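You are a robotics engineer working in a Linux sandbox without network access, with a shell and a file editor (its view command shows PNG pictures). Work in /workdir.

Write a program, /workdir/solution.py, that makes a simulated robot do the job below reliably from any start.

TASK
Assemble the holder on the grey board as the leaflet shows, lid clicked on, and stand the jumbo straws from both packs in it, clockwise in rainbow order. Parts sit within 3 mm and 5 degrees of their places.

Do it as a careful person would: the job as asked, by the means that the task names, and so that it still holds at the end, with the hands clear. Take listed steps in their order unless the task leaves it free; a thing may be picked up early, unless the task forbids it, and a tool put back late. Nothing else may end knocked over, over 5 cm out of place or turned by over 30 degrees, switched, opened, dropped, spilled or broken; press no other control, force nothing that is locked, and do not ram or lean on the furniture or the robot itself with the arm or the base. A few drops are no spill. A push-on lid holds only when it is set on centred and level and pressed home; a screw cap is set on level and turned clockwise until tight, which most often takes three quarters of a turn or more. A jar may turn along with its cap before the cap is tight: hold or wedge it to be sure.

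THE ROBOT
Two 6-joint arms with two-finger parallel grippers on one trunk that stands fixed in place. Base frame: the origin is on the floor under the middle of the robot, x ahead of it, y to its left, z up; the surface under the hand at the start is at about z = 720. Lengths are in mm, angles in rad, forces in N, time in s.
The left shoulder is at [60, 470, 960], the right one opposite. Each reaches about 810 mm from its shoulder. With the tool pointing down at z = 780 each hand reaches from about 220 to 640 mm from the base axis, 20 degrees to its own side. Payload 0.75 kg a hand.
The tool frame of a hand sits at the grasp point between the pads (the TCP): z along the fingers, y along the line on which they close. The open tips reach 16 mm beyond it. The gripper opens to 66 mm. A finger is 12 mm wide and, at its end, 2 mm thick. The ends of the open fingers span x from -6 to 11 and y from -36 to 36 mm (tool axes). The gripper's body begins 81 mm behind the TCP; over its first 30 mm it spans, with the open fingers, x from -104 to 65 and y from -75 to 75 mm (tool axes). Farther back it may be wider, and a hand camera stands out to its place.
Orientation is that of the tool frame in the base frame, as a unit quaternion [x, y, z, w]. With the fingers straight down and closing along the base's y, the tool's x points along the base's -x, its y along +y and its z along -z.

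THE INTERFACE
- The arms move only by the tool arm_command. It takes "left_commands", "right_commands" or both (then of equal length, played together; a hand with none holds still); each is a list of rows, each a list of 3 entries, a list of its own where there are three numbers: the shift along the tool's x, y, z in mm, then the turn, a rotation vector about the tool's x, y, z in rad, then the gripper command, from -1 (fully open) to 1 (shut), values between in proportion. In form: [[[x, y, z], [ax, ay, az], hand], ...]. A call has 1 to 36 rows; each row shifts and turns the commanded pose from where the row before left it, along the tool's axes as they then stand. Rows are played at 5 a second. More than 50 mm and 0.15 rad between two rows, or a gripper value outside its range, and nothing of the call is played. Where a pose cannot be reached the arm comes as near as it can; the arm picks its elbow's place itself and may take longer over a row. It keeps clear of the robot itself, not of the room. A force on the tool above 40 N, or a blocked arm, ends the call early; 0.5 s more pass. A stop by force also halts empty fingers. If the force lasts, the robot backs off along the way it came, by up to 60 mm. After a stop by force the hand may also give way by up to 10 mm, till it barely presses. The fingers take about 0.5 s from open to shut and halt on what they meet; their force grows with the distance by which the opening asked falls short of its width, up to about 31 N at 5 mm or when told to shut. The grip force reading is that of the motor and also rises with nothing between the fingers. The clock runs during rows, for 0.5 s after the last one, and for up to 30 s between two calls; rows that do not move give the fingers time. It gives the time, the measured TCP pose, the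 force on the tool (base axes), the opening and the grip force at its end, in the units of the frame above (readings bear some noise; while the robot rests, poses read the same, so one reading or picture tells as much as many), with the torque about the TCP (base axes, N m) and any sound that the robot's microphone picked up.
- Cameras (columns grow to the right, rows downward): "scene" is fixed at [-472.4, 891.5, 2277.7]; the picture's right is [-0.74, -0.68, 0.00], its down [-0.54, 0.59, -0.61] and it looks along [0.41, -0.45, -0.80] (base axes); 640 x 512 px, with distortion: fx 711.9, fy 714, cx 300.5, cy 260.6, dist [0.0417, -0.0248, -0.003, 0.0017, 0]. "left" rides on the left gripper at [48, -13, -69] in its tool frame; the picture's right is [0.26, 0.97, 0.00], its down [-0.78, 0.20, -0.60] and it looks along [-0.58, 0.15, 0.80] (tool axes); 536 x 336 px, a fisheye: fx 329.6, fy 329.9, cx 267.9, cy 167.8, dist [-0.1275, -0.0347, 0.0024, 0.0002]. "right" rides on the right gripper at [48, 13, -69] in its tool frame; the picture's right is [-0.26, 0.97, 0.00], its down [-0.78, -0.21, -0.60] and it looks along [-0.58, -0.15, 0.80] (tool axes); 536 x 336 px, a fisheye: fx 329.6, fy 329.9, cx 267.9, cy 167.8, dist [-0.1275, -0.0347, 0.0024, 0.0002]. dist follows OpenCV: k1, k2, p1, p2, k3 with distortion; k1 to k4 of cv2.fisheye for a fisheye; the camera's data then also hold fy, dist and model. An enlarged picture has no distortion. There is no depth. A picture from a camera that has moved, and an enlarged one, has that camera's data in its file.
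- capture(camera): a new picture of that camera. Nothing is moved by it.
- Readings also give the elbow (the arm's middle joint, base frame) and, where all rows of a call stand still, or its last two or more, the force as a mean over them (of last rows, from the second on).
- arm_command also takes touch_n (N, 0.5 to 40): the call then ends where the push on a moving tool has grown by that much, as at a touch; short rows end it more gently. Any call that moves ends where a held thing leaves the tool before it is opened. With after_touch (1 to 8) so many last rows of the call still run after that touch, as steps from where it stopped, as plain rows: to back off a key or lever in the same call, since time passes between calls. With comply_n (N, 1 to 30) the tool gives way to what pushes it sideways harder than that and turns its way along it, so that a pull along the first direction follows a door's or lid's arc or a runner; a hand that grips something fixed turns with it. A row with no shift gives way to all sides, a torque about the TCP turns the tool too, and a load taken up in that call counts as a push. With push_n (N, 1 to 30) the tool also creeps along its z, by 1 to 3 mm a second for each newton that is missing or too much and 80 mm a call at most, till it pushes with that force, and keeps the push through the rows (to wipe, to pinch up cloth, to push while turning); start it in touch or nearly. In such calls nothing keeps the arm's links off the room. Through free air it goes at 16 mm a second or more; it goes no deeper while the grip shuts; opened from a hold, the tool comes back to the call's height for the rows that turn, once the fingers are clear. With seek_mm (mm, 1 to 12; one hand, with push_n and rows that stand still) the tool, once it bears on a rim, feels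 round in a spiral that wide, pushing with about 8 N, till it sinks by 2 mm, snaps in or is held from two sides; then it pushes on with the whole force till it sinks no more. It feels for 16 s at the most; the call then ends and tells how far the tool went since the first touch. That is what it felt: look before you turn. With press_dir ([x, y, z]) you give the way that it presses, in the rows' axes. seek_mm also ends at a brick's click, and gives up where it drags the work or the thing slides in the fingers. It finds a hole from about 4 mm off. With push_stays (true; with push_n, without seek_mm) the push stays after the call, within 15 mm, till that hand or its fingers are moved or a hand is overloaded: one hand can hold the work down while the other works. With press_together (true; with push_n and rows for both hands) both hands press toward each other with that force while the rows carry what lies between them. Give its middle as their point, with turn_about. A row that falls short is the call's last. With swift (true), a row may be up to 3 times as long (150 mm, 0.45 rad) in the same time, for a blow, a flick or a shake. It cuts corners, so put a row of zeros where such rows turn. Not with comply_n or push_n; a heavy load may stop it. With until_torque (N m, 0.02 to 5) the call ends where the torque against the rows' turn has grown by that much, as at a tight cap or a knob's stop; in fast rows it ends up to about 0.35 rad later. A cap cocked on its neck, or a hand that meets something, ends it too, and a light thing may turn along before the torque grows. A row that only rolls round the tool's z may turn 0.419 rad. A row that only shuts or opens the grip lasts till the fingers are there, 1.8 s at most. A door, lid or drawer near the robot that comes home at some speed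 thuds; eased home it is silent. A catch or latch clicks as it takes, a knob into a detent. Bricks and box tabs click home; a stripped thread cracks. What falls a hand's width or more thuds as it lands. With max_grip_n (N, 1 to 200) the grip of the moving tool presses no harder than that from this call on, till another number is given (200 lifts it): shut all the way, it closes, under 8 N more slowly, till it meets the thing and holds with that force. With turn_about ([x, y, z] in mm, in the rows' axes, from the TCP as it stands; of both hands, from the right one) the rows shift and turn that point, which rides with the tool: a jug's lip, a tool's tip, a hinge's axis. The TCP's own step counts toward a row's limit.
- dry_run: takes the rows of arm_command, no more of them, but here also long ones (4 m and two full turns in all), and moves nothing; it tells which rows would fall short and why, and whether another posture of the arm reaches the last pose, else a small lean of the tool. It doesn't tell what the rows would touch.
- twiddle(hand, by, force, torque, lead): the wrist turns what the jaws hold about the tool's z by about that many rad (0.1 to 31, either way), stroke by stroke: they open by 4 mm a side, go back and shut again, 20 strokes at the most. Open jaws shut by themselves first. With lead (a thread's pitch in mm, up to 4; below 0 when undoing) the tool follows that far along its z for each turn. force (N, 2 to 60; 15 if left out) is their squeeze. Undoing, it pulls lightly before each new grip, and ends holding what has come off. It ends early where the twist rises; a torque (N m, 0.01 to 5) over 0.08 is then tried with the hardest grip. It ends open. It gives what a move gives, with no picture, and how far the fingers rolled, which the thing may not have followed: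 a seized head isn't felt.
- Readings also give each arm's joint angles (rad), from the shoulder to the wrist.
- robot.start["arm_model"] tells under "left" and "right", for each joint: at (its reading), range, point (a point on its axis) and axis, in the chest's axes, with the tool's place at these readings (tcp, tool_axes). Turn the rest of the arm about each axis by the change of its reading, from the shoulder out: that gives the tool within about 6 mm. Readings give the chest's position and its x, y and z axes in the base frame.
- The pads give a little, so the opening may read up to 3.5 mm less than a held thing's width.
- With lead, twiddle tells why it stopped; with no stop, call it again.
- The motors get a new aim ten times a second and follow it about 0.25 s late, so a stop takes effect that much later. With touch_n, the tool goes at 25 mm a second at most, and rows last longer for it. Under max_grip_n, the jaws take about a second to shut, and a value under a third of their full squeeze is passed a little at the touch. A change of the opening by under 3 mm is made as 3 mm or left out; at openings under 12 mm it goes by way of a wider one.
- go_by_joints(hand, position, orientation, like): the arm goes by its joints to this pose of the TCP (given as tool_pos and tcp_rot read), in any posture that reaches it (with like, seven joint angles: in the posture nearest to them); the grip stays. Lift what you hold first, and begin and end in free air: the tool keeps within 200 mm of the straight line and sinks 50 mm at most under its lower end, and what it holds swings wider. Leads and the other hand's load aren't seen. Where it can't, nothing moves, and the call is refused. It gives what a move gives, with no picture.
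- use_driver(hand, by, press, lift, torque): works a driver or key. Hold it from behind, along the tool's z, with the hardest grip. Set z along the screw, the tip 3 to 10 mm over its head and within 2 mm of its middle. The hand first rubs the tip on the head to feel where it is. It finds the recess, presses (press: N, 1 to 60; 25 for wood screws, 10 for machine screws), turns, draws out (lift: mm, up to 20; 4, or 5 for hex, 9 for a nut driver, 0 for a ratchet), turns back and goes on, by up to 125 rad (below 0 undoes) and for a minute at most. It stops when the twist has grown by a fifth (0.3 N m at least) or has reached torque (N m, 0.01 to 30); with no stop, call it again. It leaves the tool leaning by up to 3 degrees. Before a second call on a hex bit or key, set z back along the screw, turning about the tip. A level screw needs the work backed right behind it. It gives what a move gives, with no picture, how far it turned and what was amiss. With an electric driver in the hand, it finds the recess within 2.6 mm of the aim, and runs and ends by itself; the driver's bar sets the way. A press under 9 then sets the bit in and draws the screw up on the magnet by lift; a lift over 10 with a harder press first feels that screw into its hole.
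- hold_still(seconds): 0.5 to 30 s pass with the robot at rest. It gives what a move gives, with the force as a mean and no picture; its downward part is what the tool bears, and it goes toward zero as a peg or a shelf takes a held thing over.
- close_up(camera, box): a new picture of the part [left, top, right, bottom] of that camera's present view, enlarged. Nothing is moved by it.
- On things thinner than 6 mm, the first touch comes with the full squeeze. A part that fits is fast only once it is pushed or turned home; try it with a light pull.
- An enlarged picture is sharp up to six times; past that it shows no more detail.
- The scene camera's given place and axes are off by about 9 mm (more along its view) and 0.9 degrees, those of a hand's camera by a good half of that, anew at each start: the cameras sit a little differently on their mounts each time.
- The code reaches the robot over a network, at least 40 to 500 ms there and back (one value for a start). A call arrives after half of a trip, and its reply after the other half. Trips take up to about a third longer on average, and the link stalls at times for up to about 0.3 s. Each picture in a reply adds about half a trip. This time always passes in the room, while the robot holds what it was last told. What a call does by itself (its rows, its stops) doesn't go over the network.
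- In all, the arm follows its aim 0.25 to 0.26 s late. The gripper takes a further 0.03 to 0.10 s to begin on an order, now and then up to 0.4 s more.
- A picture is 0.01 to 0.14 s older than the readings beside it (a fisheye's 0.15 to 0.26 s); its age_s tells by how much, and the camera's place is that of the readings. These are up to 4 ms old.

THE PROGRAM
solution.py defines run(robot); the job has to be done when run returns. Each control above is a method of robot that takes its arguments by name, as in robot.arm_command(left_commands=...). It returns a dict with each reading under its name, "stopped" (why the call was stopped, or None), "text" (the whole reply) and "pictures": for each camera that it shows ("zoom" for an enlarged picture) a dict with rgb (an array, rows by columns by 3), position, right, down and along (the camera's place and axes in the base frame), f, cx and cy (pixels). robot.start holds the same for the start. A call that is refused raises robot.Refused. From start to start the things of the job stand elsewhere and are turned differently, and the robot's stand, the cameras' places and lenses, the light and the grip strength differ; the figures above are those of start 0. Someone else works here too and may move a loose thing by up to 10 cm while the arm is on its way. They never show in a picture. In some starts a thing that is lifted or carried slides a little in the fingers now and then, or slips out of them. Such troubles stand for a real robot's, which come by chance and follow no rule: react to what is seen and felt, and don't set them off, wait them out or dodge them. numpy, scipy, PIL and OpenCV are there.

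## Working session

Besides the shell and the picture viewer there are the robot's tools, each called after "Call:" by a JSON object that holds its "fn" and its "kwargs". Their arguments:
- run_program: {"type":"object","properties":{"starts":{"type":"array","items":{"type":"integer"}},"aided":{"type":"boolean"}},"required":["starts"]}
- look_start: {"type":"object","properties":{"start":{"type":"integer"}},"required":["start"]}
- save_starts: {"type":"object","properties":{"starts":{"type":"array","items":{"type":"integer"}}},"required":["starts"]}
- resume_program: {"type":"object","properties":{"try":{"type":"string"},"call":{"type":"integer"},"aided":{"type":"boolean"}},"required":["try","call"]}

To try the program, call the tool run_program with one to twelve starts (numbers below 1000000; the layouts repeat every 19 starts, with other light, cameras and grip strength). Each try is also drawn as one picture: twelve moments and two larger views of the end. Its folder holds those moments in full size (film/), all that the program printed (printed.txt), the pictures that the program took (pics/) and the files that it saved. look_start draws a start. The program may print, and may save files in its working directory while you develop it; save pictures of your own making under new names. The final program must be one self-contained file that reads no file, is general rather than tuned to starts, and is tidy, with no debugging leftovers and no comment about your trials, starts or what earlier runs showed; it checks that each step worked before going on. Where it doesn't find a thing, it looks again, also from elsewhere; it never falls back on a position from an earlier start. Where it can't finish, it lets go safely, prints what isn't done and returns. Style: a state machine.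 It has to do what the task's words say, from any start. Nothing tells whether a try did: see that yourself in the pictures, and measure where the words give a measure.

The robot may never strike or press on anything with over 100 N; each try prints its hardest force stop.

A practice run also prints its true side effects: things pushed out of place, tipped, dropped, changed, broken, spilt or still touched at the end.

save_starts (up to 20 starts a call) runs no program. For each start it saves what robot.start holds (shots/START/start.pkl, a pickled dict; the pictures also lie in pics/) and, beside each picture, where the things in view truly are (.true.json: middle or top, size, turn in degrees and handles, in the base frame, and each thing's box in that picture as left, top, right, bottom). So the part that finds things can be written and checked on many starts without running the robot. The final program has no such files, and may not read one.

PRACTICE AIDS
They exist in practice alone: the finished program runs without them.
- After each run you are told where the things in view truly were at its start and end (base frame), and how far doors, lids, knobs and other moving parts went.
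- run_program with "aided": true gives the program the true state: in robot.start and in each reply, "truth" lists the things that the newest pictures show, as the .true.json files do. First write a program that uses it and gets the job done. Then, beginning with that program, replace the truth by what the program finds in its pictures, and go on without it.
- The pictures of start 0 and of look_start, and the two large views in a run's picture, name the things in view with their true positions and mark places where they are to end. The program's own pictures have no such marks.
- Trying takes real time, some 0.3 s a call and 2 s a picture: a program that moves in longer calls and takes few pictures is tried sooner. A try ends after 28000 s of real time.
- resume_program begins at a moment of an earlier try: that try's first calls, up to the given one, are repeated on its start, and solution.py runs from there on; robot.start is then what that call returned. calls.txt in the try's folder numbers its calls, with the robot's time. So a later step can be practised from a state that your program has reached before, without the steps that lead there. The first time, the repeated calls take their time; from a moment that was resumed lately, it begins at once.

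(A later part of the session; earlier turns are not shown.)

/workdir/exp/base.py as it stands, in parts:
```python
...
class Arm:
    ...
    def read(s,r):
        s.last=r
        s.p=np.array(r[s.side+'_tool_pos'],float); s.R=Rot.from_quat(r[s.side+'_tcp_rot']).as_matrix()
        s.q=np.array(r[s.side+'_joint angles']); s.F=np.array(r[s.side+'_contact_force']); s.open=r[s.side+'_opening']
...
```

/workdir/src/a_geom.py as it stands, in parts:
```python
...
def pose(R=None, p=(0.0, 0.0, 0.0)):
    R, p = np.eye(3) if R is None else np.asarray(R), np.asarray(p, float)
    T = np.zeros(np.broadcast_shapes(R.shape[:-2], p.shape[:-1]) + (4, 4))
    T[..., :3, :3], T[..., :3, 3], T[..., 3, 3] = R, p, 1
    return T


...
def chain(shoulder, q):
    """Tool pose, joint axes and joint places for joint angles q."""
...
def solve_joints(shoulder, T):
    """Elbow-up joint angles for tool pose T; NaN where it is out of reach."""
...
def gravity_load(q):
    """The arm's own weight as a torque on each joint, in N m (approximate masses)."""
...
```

Call:
{"fn": "run_program", "kwargs": {"starts": [4,13,2]}}

```text
start 4: the program ran to its end; ended at 182 s after 126 calls; force stops 0; side effects: none; picture: runs/009_start4/film.png
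truly, at the start (base frame, mm): straw holder middle [500.0, -51.0, 778.0], turned -89.0 degrees; drain insert middle [503.0, -186.0, 770.0], turned -89.0 degrees; jumbo straw middle [478.0, 287.0, 737.0], turned 89.0 degrees; jumbo straw middle [506.0, 287.0, 737.0], turned 89.0 degrees; jumbo straw middle [534.0, 286.0, 737.0], turned 89.0 degrees; jumbo straw middle [562.0, 286.0, 737.0], turned 89.0 degrees; jumbo straw middle [590.0, 285.0, 737.0], turned 89.0 degrees; jumbo straw middle [618.0, 285.0, 737.0], turned 89.0 degrees; jumbo straw middle [480.0, -411.0, 737.0], turned -88.0 degrees; jumbo straw middle [508.0, -410.0, 737.0], turned -88.0 degrees; jumbo straw middle [536.0, -409.0, 737.0], turned -88.0 degrees; jumbo straw middle [564.0, -408.0, 737.0], turned -88.0 degrees; jumbo straw middle [592.0, -407.0, 737.0], turned -88.0 degrees; jumbo straw middle [620.0, -406.0, 737.0], turned -88.0 degrees; holder lid middle [497.0, 86.0, 746.0], turned -89.0 degrees; parts board middle [500.0, -51.0, 723.0], turned -89.0 degrees
truly, at the end (base frame, mm): straw holder middle [500.0, -51.0, 778.0], turned -89.0 degrees; drain insert middle [503.0, -186.0, 770.0], turned -89.0 degrees; jumbo straw middle [478.0, 287.0, 737.0], turned 89.0 degrees; jumbo straw middle [506.0, 287.0, 737.0], turned 89.0 degrees; jumbo straw middle [534.0, 286.0, 737.0], turned 89.0 degrees; jumbo straw middle [562.0, 286.0, 737.0], turned 89.0 degrees; jumbo straw middle [590.0, 285.0, 737.0], turned 89.0 degrees; jumbo straw middle [618.0, 285.0, 737.0], turned 89.0 degrees; jumbo straw middle [480.0, -411.0, 737.0], turned -88.0 degrees; jumbo straw middle [508.0, -410.0, 737.0], turned -88.0 degrees; jumbo straw middle [536.0, -409.0, 737.0], turned -88.0 degrees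; jumbo straw middle [564.0, -408.0, 737.0], turned -88.0 degrees; jumbo straw middle [592.0, -407.0, 737.0], turned -88.0 degrees; jumbo straw middle [620.0, -406.0, 737.0], turned -88.0 degrees; holder lid middle [497.0, 86.0, 746.0], turned -89.0 degrees; straw pack middle [549.0, 305.0, 735.0], turned -91.0 degrees

start 13: the program ran to its end; ended at 230 s after 126 calls; force stops 0; side effects: none; picture: runs/009_start13/film.png
truly, at the start (base frame, mm): straw holder middle [509.0, 66.0, 778.0], turned -92.0 degrees; drain insert middle [505.0, -69.0, 770.0], turned -92.0 degrees; jumbo straw middle [448.0, 427.0, 737.0], turned 82.0 degrees; jumbo straw middle [476.0, 423.0, 737.0], turned 82.0 degrees; jumbo straw middle [503.0, 419.0, 737.0], turned 82.0 degrees; jumbo straw middle [531.0, 415.0, 737.0], turned 82.0 degrees; jumbo straw middle [559.0, 412.0, 737.0], turned 82.0 degrees; jumbo straw middle [587.0, 408.0, 737.0], turned 82.0 degrees; jumbo straw middle [503.0, -277.0, 737.0], turned -107.0 degrees; jumbo straw middle [530.0, -285.0, 737.0], turned -107.0 degrees; jumbo straw middle [557.0, -293.0, 737.0], turned -107.0 degrees; jumbo straw middle [583.0, -301.0, 737.0], turned -107.0 degrees; jumbo straw middle [610.0, -309.0, 737.0], turned -107.0 degrees; jumbo straw middle [637.0, -317.0, 737.0], turned -107.0 degrees; holder lid middle [513.0, 203.0, 746.0], turned -92.0 degrees; parts board middle [509.0, 66.0, 723.0], turned -92.0 degrees
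truly, at the end (base frame, mm): straw holder middle [509.0, 66.0, 778.0], turned -92.0 degrees; drain insert middle [505.0, -69.0, 770.0], turned -92.0 degrees; jumbo straw middle [448.0, 427.0, 737.0], turned 82.0 degrees; jumbo straw middle [476.0, 423.0, 737.0], turned 82.0 degrees; jumbo straw middle [503.0, 419.0, 737.0], turned 82.0 degrees; jumbo straw middle [531.0, 415.0, 737.0], turned 82.0 degrees; jumbo straw middle [559.0, 412.0, 737.0], turned 82.0 degrees; jumbo straw middle [587.0, 408.0, 737.0], turned 82.0 degrees; jumbo straw middle [503.0, -277.0, 737.0], turned -107.0 degrees; jumbo straw middle [530.0, -285.0, 737.0], turned -107.0 degrees; jumbo straw middle [557.0, -293.0, 737.0], turned -107.0 degrees; jumbo straw middle [583.0, -301.0, 737.0], turned -107.0 degrees; jumbo straw middle [610.0, -309.0, 737.0], turned -107.0 degrees; jumbo straw middle [637.0, -317.0, 737.0], turned -107.0 degrees; holder lid middle [513.0, 203.0, 746.0], turned -92.0 degrees; parts board middle [509.0, 66.0, 723.0], turned -92.0 degrees

start 2: the program ran to its end; ended at 177 s after 126 calls; force stops 0; side effects: none; picture: runs/009_start2/film.png
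truly, at the start (base frame, mm): straw holder middle [479.0, 69.0, 778.0], turned -91.0 degrees; drain insert middle [477.0, -66.0, 770.0], turned -91.0 degrees; jumbo straw middle [431.0, 421.0, 737.0], turned 79.0 degrees; jumbo straw middle [459.0, 416.0, 737.0], turned 79.0 degrees; jumbo straw middle [486.0, 411.0, 737.0], turned 79.0 degrees; jumbo straw middle [514.0, 405.0, 737.0], turned 79.0 degrees; jumbo straw middle [541.0, 400.0, 737.0], turned 79.0 degrees; jumbo straw middle [569.0, 395.0, 737.0], turned 79.0 degrees; jumbo straw middle [395.0, -322.0, 737.0], turned -86.0 degrees; jumbo straw middle [423.0, -320.0, 737.0], turned -86.0 degrees; jumbo straw middle [451.0, -318.0, 737.0], turned -86.0 degrees; jumbo straw middle [479.0, -316.0, 737.0], turned -86.0 degrees; jumbo straw middle [507.0, -314.0, 737.0], turned -86.0 degrees; jumbo straw middle [535.0, -313.0, 737.0], turned -86.0 degrees; holder lid middle [480.0, 206.0, 746.0], turned -91.0 degrees; parts board middle [479.0, 69.0, 723.0], turned -91.0 degrees
truly, at the end (base frame, mm): straw holder middle [479.0, 69.0, 778.0], turned -91.0 degrees; drain insert middle [477.0, -66.0, 770.0], turned -91.0 degrees; jumbo straw middle [431.0, 421.0, 737.0], turned 79.0 degrees; jumbo straw middle [459.0, 416.0, 737.0], turned 79.0 degrees; jumbo straw middle [486.0, 411.0, 737.0], turned 79.0 degrees; jumbo straw middle [514.0, 405.0, 737.0], turned 79.0 degrees; jumbo straw middle [541.0, 400.0, 737.0], turned 79.0 degrees; jumbo straw middle [569.0, 395.0, 737.0], turned 79.0 degrees; jumbo straw middle [395.0, -322.0, 737.0], turned -86.0 degrees; jumbo straw middle [423.0, -320.0, 737.0], turned -86.0 degrees; jumbo straw middle [451.0, -318.0, 737.0], turned -86.0 degrees; jumbo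 straw middle [479.0, -316.0, 737.0], turned -86.0 degrees; jumbo straw middle [507.0, -314.0, 737.0], turned -86.0 degrees; jumbo straw middle [535.0, -313.0, 737.0], turned -86.0 degrees; holder lid middle [480.0, 206.0, 746.0], turned -91.0 degrees; straw holder leaflet middle [675.0, 50.0, 853.0], turned -90.0 degrees
```

```bash
cd /workdir; cat > exp/an4.py <<'EOF'
import pickle,glob
exec(open('src/a_geom.py').read())
np.set_printoptions(precision=1,suppress=True,linewidth=200)
SH={'left':np.array([60.,470,960]),'right':np.array([60.,-470,960])}
for run in sorted(glob.glob('runs/009_*')):
    L=pickle.load(open(run+'/log.pkl','rb'))
    for s in SH:
        sg=np.array([-1,1,1,-1,1,-1]) if s=='left' else 1
        qc=np.array([l[1][s] for l in L]); qj=np.array([np.delete(l[2][s+'_joint angles'],2)*sg for l in L])
        q=np.array([solve_joints(SH[s],pose(Rotation.from_quat(l[2][s+'_tcp_rot']).as_matrix(),l[2][s+'_tool_pos'])) for l in L])
        el=np.array([l[2][s+'_elbow'] for l in L]); 
        print(run,s,'ik-joints mean',(q-qj).mean(0)*1000,'sd',(q-qj).std(0)*1000,'elbow',(chain(SH[s],q)[2][:,2]-el).mean(0),(chain(SH[s],q)[2][:,2]-el).std(0))
        tags=np.array([l[0] for l in L]); m=np.where(tags=='m')[0]; tau=gravity_load(q); lag=(qc-q)*1000; d=np.sign(qc[m]-qc[m-1])
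        for j in range(6):
            A=np.c_[np.ones(len(m)),tau[m,j],d[:,j],d[:,j]*abs(tau[m,j])]; ok=abs(qc[m,j]-qc[m-1,j])>0.055
            x=np.linalg.lstsq(A[ok],lag[m,j][ok],rcond=1e-3)[0]; print('   j',j+1,'const,tau,sign,sign|tau|',x,'res',(A@x-lag[m,j])[ok].std().round(2),'tau',tau[m,j].min().round(1),tau[m,j].max().round(1))
        if run.endswith('13') and s=='left':
            i=np.where(tags=='small')[0][24]; print(lag[i-1:i+13].T)
EOF
python3 exp/an4.py
```

```text
runs/009_start13 left ik-joints mean [ 0.1 -0.4 -0.2  0.8  0.4 -1.5] sd [1.  0.9 1.1 1.5 1.4 1.6] elbow [-0.2  0.  -0.1] [0.3 0.3 0.3]
   j 1 const,tau,sign,sign|tau| [-0.5  0.   1.9  0. ] res 2.29 tau 0.0 0.0
   j 2 const,tau,sign,sign|tau| [10.1 -2.3  5.3  0.9] res 2.78 tau 3.9 9.6
   j 3 const,tau,sign,sign|tau| [ 0.2 -0.7 13.2 -1.2] res 3.83 tau 3.7 5.0
   j 4 const,tau,sign,sign|tau| [ 3.1  0.3  3.7 -1.6] res 4.84 tau -0.2 0.7
   j 5 const,tau,sign,sign|tau| [ 0.6 -6.5  4.4  4.1] res 3.85 tau -0.4 0.4
   j 6 const,tau,sign,sign|tau| [-2.9  0.   2.1  0. ] res 7.2 tau -0.0 0.0
[[ -3.3   0.1   3.1   4.1   4.9   1.1   2.8  -0.7   3.9   4.9   0.5   0.2   1.1   1.1]
 [-10.1  -6.6  -1.7   1.6   4.2   5.3   7.3   5.9   7.5   9.4   7.4   6.8   7.2   7.3]
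 [-11.4  -6.6  -3.8   2.3  -0.6   0.6   2.3  -2.1  -0.8  -2.9  -0.1   1.9  -0.2  -0.2]
 [  0.2   4.2   6.6   2.7  10.    4.4   0.9   6.3   7.1   2.2   6.2   4.7   8.    5.3]
 [ -1.5   0.5   7.8   8.1   9.8  -0.2   5.9   2.4   7.5  11.8   1.3   1.6   4.    4.6]
 [ -5.1  -7.1  -7.6  -6.2 -13.7  -6.9  -4.4 -12.8  -6.7  -3.2  -9.   -5.3  -9.4  -6. ]]
runs/009_start13 right ik-joints mean [-0.1 -0.3 -0.2 -1.   0.4  1.4] sd [0.8 0.9 1.1 1.6 1.4 1.6] elbow [-0.2 -0.  -0. ] [0.3 0.3 0.3]
   j 1 const,tau,sign,sign|tau| [3.1 0.  2.3 0. ] res 2.37 tau 0.0 0.0
   j 2 const,tau,sign,sign|tau| [ 4.7 -1.7  7.   0.7] res 2.93 tau 3.9 9.6
   j 3 const,tau,sign,sign|tau| [-3.9  0.5  8.8 -0.3] res 3.29 tau 3.6 5.0
   j 4 const,tau,sign,sign|tau| [-11.  -12.1   1.8   5.8] res 3.81 tau -0.7 0.2
   j 5 const,tau,sign,sign|tau| [-1.4  5.5  3.8  4.2] res 4.54 tau -0.4 0.4
   j 6 const,tau,sign,sign|tau| [ 4.1 -0.   2.2 -0. ] res 4.7 tau -0.0 0.0
runs/009_start2 left ik-joints mean [ 0.  -0.3 -0.3  0.8  0.5 -1.5] sd [0.8 0.9 1.1 1.4 1.4 1.5] elbow [-0.2  0.   0. ] [0.4 0.3 0.3]
   j 1 const,tau,sign,sign|tau| [-2.2  0.   1.2  0. ] res 2.52 tau 0.0 0.0
   j 2 const,tau,sign,sign|tau| [13.5 -2.9  6.   0.8] res 2.49 tau 3.9 9.7
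   j 3 const,tau,sign,sign|tau| [-1.1 -0.4 13.2 -1.3] res 4.47 tau 3.7 5.0
   j 4 const,tau,sign,sign|tau| [ 6.9 -3.6  2.2  2.9] res 3.7 tau -0.2 0.7
   j 5 const,tau,sign,sign|tau| [-1.2  2.8  4.1  3.6] res 3.73 tau -0.4 0.4
   j 6 const,tau,sign,sign|tau| [-3.7  0.   2.  -0. ] res 5.26 tau -0.0 0.0
runs/009_start2 right ik-joints mean [ 0.  -0.4 -0.3 -0.9  0.4  1.4] sd [0.9 0.9 1.1 1.4 1.4 1.6] elbow [-0.1 -0.  -0. ] [0.3 0.3 0.3]
   j 1 const,tau,sign,sign|tau| [2.4 0.  1.5 0. ] res 2.8 tau 0.0 0.0
   j 2 const,tau,sign,sign|tau| [10.7 -2.4  2.2  1.5] res 2.89 tau 3.8 9.6
   j 3 const,tau,sign,sign|tau| [-18.2   3.3   2.    1.3] res 3.64 tau 3.6 5.0
   j 4 const,tau,sign,sign|tau| [-12.1  -8.    1.6   3.2] res 3.52 tau -0.7 0.2
   j 5 const,tau,sign,sign|tau| [ -1.5   2.4   6.5 -12.2] res 4.78 tau -0.4 0.4
   j 6 const,tau,sign,sign|tau| [ 4.5  0.   1.7 -0. ] res 4.54 tau -0.0 0.0
runs/009_start4 left ik-joints mean [ 0.1 -0.2 -0.3  0.8  0.5 -1.3] sd [0.8 0.9 1.1 1.3 1.4 1.3] elbow [-0.1  0.1  0. ] [0.4 0.3 0.3]
   j 1 const,tau,sign,sign|tau| [-3.5  0.   2.1  0. ] res 3.58 tau 0.0 0.0
   j 2 const,tau,sign,sign|tau| [ 7.7 -2.2 -0.2  1.8] res 3.31 tau 3.9 9.7
   j 3 const,tau,sign,sign|tau| [12.6 -3.2 10.6 -0.9] res 5.63 tau 3.7 5.0
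   j 4 const,tau,sign,sign|tau| [11.3 -6.1  2.4  2.4] res 3.78 tau -0.2 0.7
   j 5 const,tau,sign,sign|tau| [-3.4  8.1  6.6 -3.6] res 4.78 tau -0.4 0.4
   j 6 const,tau,sign,sign|tau| [-5.4 -0.   3.3  0. ] res 5.63 tau -0.0 0.0
runs/009_start4 right ik-joints mean [-0.2 -0.3 -0.1 -0.8  0.4  1.1] sd [1.  0.9 1.  1.3 1.4 1.5] elbow [-0.1 -0.1 -0. ] [0.3 0.3 0.3]
   j 1 const,tau,sign,sign|tau| [3.  0.  1.6 0. ] res 3.33 tau 0.0 0.0
   j 2 const,tau,sign,sign|tau| [ 3.5 -2.   4.2  1.2] res 4.02 tau 3.9 9.6
   j 3 const,tau,sign,sign|tau| [ 0.9 -0.9  8.9 -0.1] res 4.53 tau 3.6 5.0
   j 4 const,tau,sign,sign|tau| [-15.2  -9.2   3.6   2.9] res 4.45 tau -0.7 0.2
   j 5 const,tau,sign,sign|tau| [-0.6 11.6  4.5 -1.9] res 5.82 tau -0.4 0.4
   j 6 const,tau,sign,sign|tau| [7.8 0.  3.  0. ] res 5.8 tau -0.0 0.0
```

```bash
cd /workdir; cat > exp/an4b.py <<'EOF'
import pickle,glob
exec(open('src/a_geom.py').read())
np.set_printoptions(precision=0,suppress=True,linewidth=220)
SH={'left':np.array([60.,470,960]),'right':np.array([60.,-470,960])}
L=pickle.load(open('runs/009_start2/log.pkl','rb'))
s='left'; sg=np.array([-1,1,1,-1,1,-1]) if s=='left' else 1
qc=np.array([l[1][s] for l in L]); qj=np.array([np.delete(l[2][s+'_joint angles'],2)*sg for l in L])
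for b in (0,2,3):
    i=1+25*b; print('posture',np.round(qc[i],2).tolist(),''.join(l[0][0] for l in L[i:i+25]))
    for j in range(6):
        print(' j',j+1,' '.join('%s%-3d'%('+-.'[0 if d>0 else 1 if d<0 else 2],0) [0]+'%3d'%round(x*1000) for x,d in zip((qc-qj)[i:i+25,j],(qc[i:i+25,j]-qc[i-1:i+24,j]))))
print(np.diff([l[2]['time'] for l in L])[:30].round(1).tolist())
print([l[2]['text'][-300:] for l in L if 'short' in l[2]['text']][:2])
EOF
python3 exp/an4b.py
```

```text
posture [-0.39, -0.15, 2.32, 0.24, 0.91, -1.33] psmmmmmmmmmmsssssssssssssTraceback (most recent call last):
  File "/workdir/exp/an4b.py", line 11, in <module>
    print(' j',j+1,' '.join('%s%-3d'%('+-.'[0 if d>0 else 1 if d<0 else 2],0) [0]+'%3d'%round(x*1000) for x,d in zip((qc-qj)[i:i+25,j],(qc[i:i+25,j]-qc[i-1:i+24,j]))))
                   ~~~~~~~~^^^^^^^^^^^^^^^^^^^^^^^^^^^^^^^^^^^^^^^^^^^^^^^^^^^^^^^^^^^^^^^^^^^^^^^^^^^^^^^^^^^^^^^^^^^^^^^^^^^^^^^^^^^^^^^^^^^^^^^^^^^^^^^^^^^^^^^^^^^
  File "/workdir/exp/an4b.py", line 11, in <genexpr>
    print(' j',j+1,' '.join('%s%-3d'%('+-.'[0 if d>0 else 1 if d<0 else 2],0) [0]+'%3d'%round(x*1000) for x,d in zip((qc-qj)[i:i+25,j],(qc[i:i+25,j]-qc[i-1:i+24,j]))))
                            ~~~~~~~~^~~~~~~~~~~~~~~~~~~~~~~~~~~~~~~~~~~~~~~~~~~~~
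TypeError: not enough arguments for format string
```

```bash
cd /workdir; python3 - <<'EOF'
import re
s=open('exp/an4b.py').read()
s=s.replace("""'%s%-3d'%('+-.'[0 if d>0 else 1 if d<0 else 2],0) [0]+'%3d'%round(x*1000)""","""'^v.'[0 if d>0 else 1 if d<0 else 2]+'%-3d'%round(x*1000)""")
open('exp/an4b.py','w').write(s)
EOF
python3 exp/an4b.py
```

```text
posture [-0.39, -0.15, 2.32, 0.24, 0.91, -1.33] psmmmmmmmmmmsssssssssssss
 j 1 ^5   .5   ^3   v-2  ^1   v-4  ^-1  ^3   v-5  ^1   v-4  v0   ^4   ^6   ^5   ^9   ^6   ^5   ^7   ^9   ^5   ^2   ^6   ^6   .1  
 j 2 ^11  .11  v-4  ^12  ^6   v-8  ^14  v-5  ^13  v-6  ^8   v-6  ^-2  ^2   ^4   ^8   ^7   ^7   ^6   ^3   ^4   ^4   ^3   ^2   .0  
 j 3 ^5   .1   v-10 ^6   v-8  ^1   v-17 ^3   v-14 ^3   v-14 ^7   v1   v-3  v-5  v-9  v-8  v-9  v-11 v-10 v-7  v-7  v-8  v-5  .-3 
 j 4 ^14  .13  v11  ^13  v9   ^11  ^7   v7   ^10  v7   ^9   ^9   v3   v6   v8   v4   v7   v6   v7   v3   v6   v9   v5   v5   .10 
 j 5 v-3  .0   ^7   v-6  ^2   ^11  ^12  v2   ^11  v0   ^7   ^4   v-2  v-4  v-6  v-5  v-7  v1   v2   v-2  v-1  v-1  v0   v-2  .-2 
 j 6 v-8  .-8  ^-4  v-6  ^-6  ^4   v-2  ^-4  v-4  ^2   v-7  v2   ^8   ^5   ^0   ^4   ^-2  ^2   ^2   ^5   ^5   ^-3  ^1   ^0   .-6 
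posture [-0.33, -0.06, 2.07, -1.55, 0.95, -1.21] psmmmmmmmmmmsssssssssssss
 j 1 v-7  .-5  ^1   v-2  ^3   v-3  ^1   ^-4  ^2   v-6  ^-1  v-4  ^0   ^-1  ^3   ^1   ^0   ^1   ^5   ^0   ^0   ^1   ^0   ^2   .2  
 j 2 v-21 .-21 v-14 ^3   v-18 ^4   v-18 ^3   ^5   v-9  ^4   v-17 ^-11 ^-7  ^-3  ^1   ^5   ^7   ^9   ^3   ^2   ^6   ^10  ^7   .7  
 j 3 ^6   .6   v-12 ^10  v-9  ^6   v3   v-13 ^5   v-16 ^2   v-15 ^-11 ^-5  ^-1  ^1   ^-2  ^2   ^0   ^-2  ^1   ^1   ^2   ^-3  .-3 
 j 4 v2   .2   ^8   v-2  v5   ^11  ^9   v5   ^9   ^8   ^9   v3   ^14  ^7   ^8   ^7   ^12  ^9   ^12  ^7   ^13  ^8   ^7   ^12  .14 
 j 5 v-9  .-9  v-2  ^6   v-2  v-3  ^7   v-13 v-1  ^3   ^1   v-8  ^-4  ^0   ^2   ^2   ^1   ^2   ^6   ^-1  ^0   ^2   ^4   ^7   .7  
 j 6 ^-10 .-10 ^-5  v-6  ^-9  v-11 ^-10 v-13 ^-6  v-12 ^-12 v-18 ^-17 ^-10 ^-8  ^-9  ^-14 ^-6  ^-7  ^-9  ^-18 ^-9  ^-7  ^-17 .-17
posture [-0.26, 0.1, 1.81, -1.5, 0.84, -1.36] psmmmmmmmmmmsssssssssssss
 j 1 ^-5  .-5  v-6  ^-3  v-5  ^-4  v-1  ^1   ^-1  v-6  v-7  ^-4  v-6  v-6  v-9  v-9  v-6  v-8  v-7  v-9  v-10 v-9  v-6  v-6  .-6 
 j 2 ^5   .3   v-18 ^5   v-20 ^4   v-18 ^6   v-19 ^4   ^3   v-20 ^-16 ^-12 ^-8  ^-4  ^0   ^4   ^5   ^2   ^4   ^1   ^4   ^6   .4  
 j 3 v-16 .-12 v-15 ^0   ^0   v-7  v-6  ^3   v-12 ^2   v-14 ^-1  v-5  v-9  v-11 v-6  v-8  v-11 v-13 v-8  v-7  v-6  v-8  v-12 .-10
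 j 4 ^8   .8   v5   ^17  v1   ^5   v10  v9   ^11  ^15  v5   ^15  v11  v6   v3   v-1  v-5  v5   v1   v-1  v-5  v-7  v6   v6   .7  
 j 5 v-10 .-10 ^0   v-6  v-3  ^-2  v-2  ^5   v-4  ^-1  v-12 ^1   v-5  v-7  v-11 v-13 v-1  v-5  v-6  v-8  v-10 v-11 v-4  v-3  .-3 
 j 6 v-11 .-10 v-15 ^-7  ^-7  v-4  v-11 ^-8  v-7  ^-10 v-12 v-19 ^-14 ^-3  ^0   ^4   ^2   ^-6  ^-2  ^-3  ^3   ^3   ^-10 ^-8  .-8 
[5.0, 1.3, 1.2, 1.7, 1.4, 1.5, 1.3, 1.6, 1.4, 1.4, 1.1, 1.4, 1.0, 1.0, 0.9, 1.0, 1.0, 1.0, 0.9, 1.0, 1.0, 1.0, 1.0, 1.0, 1.8, 7.2, 1.4, 1.3, 1.6, 1.0]
[]
```

```bash
cd /workdir && ls -la . src exp runs && cat src/a_geom.py && cat exp/base.py
```

```text
.:
total 48
drwxr-xr-x  9 agent agent 4096 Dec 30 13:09 .
drwxr-xr-x 22 root  root  4096 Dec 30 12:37 ..
drwxr-xr-x  2 agent agent 4096 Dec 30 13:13 exp
-rw-r--r--  1 agent agent  979 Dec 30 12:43 mont.py
drwxr-xr-x  2 agent agent 4096 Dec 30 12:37 pics
drwxr-xr-x 16 agent agent 4096 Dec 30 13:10 runs
drwxr-xr-x 21 agent agent 4096 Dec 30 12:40 shots
-rw-r--r--  1 agent agent 6867 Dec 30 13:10 solution.py
drwxr-xr-x  2 agent agent 4096 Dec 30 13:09 src
drwxr-xr-x  3 agent agent 4096 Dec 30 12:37 start0
drwxr-xr-x  2 agent agent 4096 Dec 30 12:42 v

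exp:
total 80
drwxr-xr-x 2 agent agent  4096 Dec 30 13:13 .
drwxr-xr-x 9 agent agent  4096 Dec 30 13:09 ..
-rw-r--r-- 1 agent agent  1386 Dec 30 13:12 an4.py
-rw-r--r-- 1 agent agent   824 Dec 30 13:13 an4b.py
-rw-r--r-- 1 agent agent  3624 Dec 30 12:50 base.py
-rw-r--r-- 1 agent agent   744 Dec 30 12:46 e1.py
-rw-r--r-- 1 agent agent   912 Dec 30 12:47 e2.py
-rw-r--r-- 1 agent agent   782 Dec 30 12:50 e3.py
-rw-r--r-- 1 agent agent  1836 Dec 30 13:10 e4.py
-rw-r--r-- 1 agent agent  4557 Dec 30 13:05 fitlid0.py
-rw-r--r-- 1 agent agent  2972 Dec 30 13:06 kin.py
-rw-r--r-- 1 agent agent 30484 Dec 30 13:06 poses.pkl

runs:
total 64
drwxr-xr-x 16 agent agent 4096 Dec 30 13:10 .
drwxr-xr-x  9 agent agent 4096 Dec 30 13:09 ..
drwxr-xr-x  4 agent agent 4096 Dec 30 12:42 002_start10
drwxr-xr-x  3 agent agent 4096 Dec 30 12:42 003_start10
drwxr-xr-x  4 agent agent 4096 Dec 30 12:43 004_start4
drwxr-xr-x  4 agent agent 4096 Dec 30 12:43 004_start7
drwxr-xr-x  4 agent agent 4096 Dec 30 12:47 005_start10
drwxr-xr-x  4 agent agent 4096 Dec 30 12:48 006_start5
drwxr-xr-x  4 agent agent 4096 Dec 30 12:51 007_start0
drwxr-xr-x  4 agent agent 4096 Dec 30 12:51 007_start5
drwxr-xr-x  4 agent agent 4096 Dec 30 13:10 008_start13
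drwxr-xr-x  4 agent agent 4096 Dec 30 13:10 008_start2
drwxr-xr-x  4 agent agent 4096 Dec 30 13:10 008_start4
drwxr-xr-x  4 agent agent 4096 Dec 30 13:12 009_start13
drwxr-xr-x  4 agent agent 4096 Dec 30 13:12 009_start2
drwxr-xr-x  4 agent agent 4096 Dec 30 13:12 009_start4

src:
total 16
drwxr-xr-x 2 agent agent 4096 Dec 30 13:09 .
drwxr-xr-x 9 agent agent 4096 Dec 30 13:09 ..
-rw-r--r-- 1 agent agent 5031 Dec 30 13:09 a_geom.py
import cv2
import numpy as np
from scipy.optimize import least_squares
from scipy.spatial.transform import Rotation

# ---------------------------------------------------------------- geometry
# Poses are 4 x 4 matrices, lengths mm, angles rad. Most helpers take batches.

UP = np.array([0.0, 0.0, 1.0])


def unit(v):
    v = np.asarray(v, float)
    return v / np.maximum(np.linalg.norm(v, axis=-1, keepdims=True), 1e-12)


def wrap(angle, period=2 * np.pi):
    return (angle + period / 2) % period - period / 2


def level(heading):
    """The horizontal unit vector with this heading."""
    return np.stack([np.cos(heading), np.sin(heading), np.zeros_like(heading, float)], -1)


def heading_of(v):
    return np.arctan2(v[..., 1], v[..., 0])


def spin(axis, angle):
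    """Rotation about the coordinate axis 0, 1 or 2."""
    angle = np.asarray(angle, float)
    i, j = (axis + 1) % 3, (axis + 2) % 3
    R = np.zeros(angle.shape + (3, 3))
    R[..., axis, axis] = 1
    R[..., i, i] = R[..., j, j] = np.cos(angle)
    R[..., j, i] = np.sin(angle)
    R[..., i, j] = -R[..., j, i]
    return R


def exp_rot(v):
    return Rotation.from_rotvec(np.array(v, float)).as_matrix()


def log_rot(R):
    return Rotation.from_matrix(np.array(R, float)).as_rotvec()


def pose(R=None, p=(0.0, 0.0, 0.0)):
    R, p = np.eye(3) if R is None else np.asarray(R), np.asarray(p, float)
    T = np.zeros(np.broadcast_shapes(R.shape[:-2], p.shape[:-1]) + (4, 4))
    T[..., :3, :3], T[..., :3, 3], T[..., 3, 3] = R, p, 1
    return T


def invert(T):
    Rt = np.swapaxes(T[..., :3, :3], -1, -2)
    return pose(Rt, -(Rt @ T[..., :3, 3:])[..., 0])


def apply(T, points):
    return np.asarray(points, float) @ np.swapaxes(T[..., :3, :3], -1, -2) + (
        T[:3, 3] if T.ndim == 2 else T[..., None, :3, 3])


def twist(x):
    """The pose with rotation vector x[:3] and shift x[3:]."""
    x = np.asarray(x, float)
    return pose(exp_rot(x[..., :3]), x[..., 3:])


def untwist(T):
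    return np.concatenate([log_rot(T[..., :3, :3]), T[..., :3, 3]], -1)


def shifted(T, d):
    return pose(T[:3, :3], T[:3, 3] + d)


def upright(x, y, z, yaw=0.0):
    return pose(spin(2, yaw), [x, y, z])


def tool_axes(heading, tilt):
    """Fingers down with the tool's -x toward heading, then swung up that way by tilt."""
    return spin(2, heading) @ spin(1, np.pi - np.asarray(tilt))


def blend(A, B, step=12.0, turn=0.06):
    """Poses from A (left out) to B along a straight line."""
    w, d = log_rot(A[:3, :3].T @ B[:3, :3]), B[:3, 3] - A[:3, 3]
    n = max(1, int(np.ceil(max(np.linalg.norm(d) / step, np.linalg.norm(w) / turn))))
    s = np.arange(1, n + 1)[:, None] / n
    return pose(A[:3, :3] @ exp_rot(s * w), A[:3, 3] + s * d)


# -------------------------------------------------------------- kinematics

ELBOW = np.array([59.5, 0.0, 300.0])
FOREARM, HAND = 300.0, 200.0
JOINT_AXES = (2, 1, 1, 2, 1, 2)
LINKS = np.array([[0, 0, 0], ELBOW, [0, 0, FOREARM], [0, 0, 0], [0, 0, 0], [0, 0, HAND]])
JOINT_LOW = np.array([-3.05, -1.81, 0.03, -3.05, -1.83, -3.05])
JOINT_HIGH = np.array([3.05, 1.22, 3.10, 3.05, 2.19, 3.05])


def chain(shoulder, q):
    """Tool pose, joint axes and joint places for joint angles q."""
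    q = np.asarray(q, float)
    R, p = np.eye(3), shoulder + np.zeros(q.shape[:-1] + (3,))
    axes, places = [], []
    for k, axis in enumerate(JOINT_AXES):
        R = R @ spin(axis, q[..., k])
        axes.append(R[..., axis])
        places.append(p)
        p = p + R @ LINKS[k]
    return pose(R, p), np.stack(axes, -2), np.stack(places, -2)


def solve_joints(shoulder, T):
    """Elbow-up joint angles for tool pose T; NaN where it is out of reach."""
    R = T[..., :3, :3]
    w = T[..., :3, 3] - HAND * R[..., 2] - shoulder
    upper, out = np.linalg.norm(ELBOW), np.hypot(w[..., 0], w[..., 1])
    cosine = (out ** 2 + w[..., 2] ** 2 - upper ** 2 - FOREARM ** 2) / (2 * upper * FOREARM)
    bend = np.arccos(np.where(np.abs(cosine) < 1, cosine, np.nan))
    crank = np.arctan2(ELBOW[0], ELBOW[2])
    q1, q3 = heading_of(w), bend + crank
    q2 = np.arctan2(out, w[..., 2]) - crank - np.arctan2(
        FOREARM * np.sin(bend), upper + FOREARM * np.cos(bend))
    M = np.swapaxes(spin(2, q1) @ spin(1, q2 + q3), -1, -2) @ R
    q5 = np.arctan2(np.hypot(M[..., 0, 2], M[..., 1, 2]), M[..., 2, 2])
    return np.stack([q1, q2, q3, np.arctan2(M[..., 1, 2], M[..., 0, 2]), q5,
                     np.arctan2(M[..., 2, 1], -M[..., 2, 0])], -1)


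def gravity_load(q):
    """The arm's own weight as a torque on each joint, in N m (approximate masses)."""
    T, axes, places = chain(np.zeros(3), q)
    elbow, wrist = places[..., 2, :], places[..., 3, :]
    load = np.zeros(np.shape(q))
    for kg, centre, joints in ((0.9, elbow / 2, 2), (0.9, (elbow + wrist) / 2, 3),
                               (1.1, 0.6 * wrist + 0.4 * T[..., :3, 3], 6)):
        torque = np.cross(centre[..., None, :] - places, -9.81e-3 * kg * UP)
        load[..., :joints] += (torque * axes).sum(-1)[..., :joints]
    return load
import numpy as np, pickle, time
from scipy.spatial.transform import Rotation as Rot
np.set_printoptions(precision=2,suppress=True,linewidth=200)
def rv(v): return Rot.from_rotvec(v).as_matrix()
def lg(R): return Rot.from_matrix(R).as_rotvec()
def tool_R(heading,tilt,roll=0.0):
    h,t,r=np.radians([heading,tilt,roll])
    D=np.diag([-1.,1,-1])
    return rv([0,0,h])@rv([0,-t,0])@D@rv([0,0,r])
class Arm:
    def __init__(s,robot,side):
        s.robot=robot; s.side=side; s.read(robot.start); s.cp=s.p.copy(); s.cR=s.R.copy(); s.g=-1.0
    def read(s,r):
        s.last=r
        s.p=np.array(r[s.side+'_tool_pos'],float); s.R=Rot.from_quat(r[s.side+'_tcp_rot']).as_matrix()
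        s.q=np.array(r[s.side+'_joint angles']); s.F=np.array(r[s.side+'_contact_force']); s.open=r[s.side+'_opening']
    def rows(s,p,R,step=25,astep=0.1,n=None):
        d=p-s.cp; w=lg(s.cR.T@R)
        if n is None: n=max(1,int(np.ceil(max(np.linalg.norm(d)/step,np.linalg.norm(w)/astep))))
        rows=[]; Rc=s.cR
        for i in range(n):
            rows.append([(Rc.T@d/n).tolist(),(w/n).tolist(),s.g]); Rc=Rc@rv(w/n)
        return rows
    def move(s,p=None,R=None,g=None,step=25,astep=0.1,still=0,n=None,**kw):
        if g is not None: s.g=g
        p=s.cp if p is None else np.array(p,float); R=s.cR if R is None else R
        rows=s.rows(p,R,step,astep,n)+[[[0,0,0],[0,0,0],s.g]]*still
        for k in range(0,len(rows),36):
            r=s.robot.arm_command(**{s.side+'_commands':rows[k:k+36]},**kw)
            s.read(r)
            if r['stopped']: print('STOPPED',r['stopped'])
        s.cp=p.copy(); s.cR=R.copy()
        return r
    def show(s,tag=''):
        print(tag,s.side,'t',s.last['time'],'p',s.p,'err',s.p-s.cp,'rot',np.degrees(lg(s.R@s.cR.T)),'F',s.F,'q',np.round(s.q,3).tolist(),'open',s.open)
def proj(pic,P):
    X=(np.atleast_2d(P)-pic['position'])@np.array([pic['right'],pic['down'],pic['along']]).T
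    x=X[:,:2]/X[:,2:]
    if pic.get('model')=='fisheye':
        r=np.linalg.norm(x,axis=1,keepdims=True)+1e-12; th=np.arctan(r); k=pic['dist']
        x=x/r*th*(1+k[0]*th**2+k[1]*th**4+k[2]*th**6+k[3]*th**8)
    return x*[pic['f'],pic.get('fy',pic['f'])]+[pic['cx'],pic['cy']]
def scene_zoom(robot,P,half):
    pic=robot.start['pictures']['scene']
    u=proj(pic,P)[0]; h=half*pic['f']/np.linalg.norm(np.array(P)-pic['position'])
    b=[max(0,u[0]-h*1.25),max(0,u[1]-h),min(640,u[0]+h*1.25),min(512,u[1]+h)]
    return robot.close_up(camera='scene',box=[int(x) for x in b])
def gcmd(w): return 1-2*w/66.0
CAMP={'left':np.array([48.,-13,-69]),'right':np.array([48.,13,-69])}
def look_pose(side,P,R,dist,ang=22):
    a=np.radians(ang); sy=0.15 if side=='left' else -0.15
    v=np.array([-np.sin(a),sy*0.6,np.cos(a)]); v/=np.linalg.norm(v)
    return np.array(P)-R@(CAMP[side]+v*dist)
def hand_pic(robot,A):
    p0=robot.start['pictures'][A.side]
    p=np.array(robot.start[A.side+'_tool_pos']); R=Rot.from_quat(robot.start[A.side+'_tcp_rot']).as_matrix()
    D=A.R@R.T
    q=dict(p0); q['position']=A.p+D@(p0['position']-p)
    for k in ('right','down','along'): q[k]=D@p0[k]
    return q
LOG=[]
def hand_zoom(robot,A,P,half,extra=20,tag=''):
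    pic=hand_pic(robot,A)
    u=proj(pic,P)[0]; h=half*pic['f']/np.linalg.norm(np.array(P)-pic['position'])+extra
    b=[max(0,u[0]-h),max(0,u[1]-h),min(536,u[0]+h),min(336,u[1]+h)]
    r=robot.close_up(camera=A.side,box=[int(x) for x in b])
    LOG.append(dict(tag=tag,side=A.side,p=A.p,R=A.R,q=A.q,cp=A.cp,cR=A.cR,open=A.open,pic=r['pictures']['zoom'],box=b))
    return r
def dump(robot):
    pickle.dump(dict(log=LOG,start=robot.start),open('log.pkl','wb'))
```

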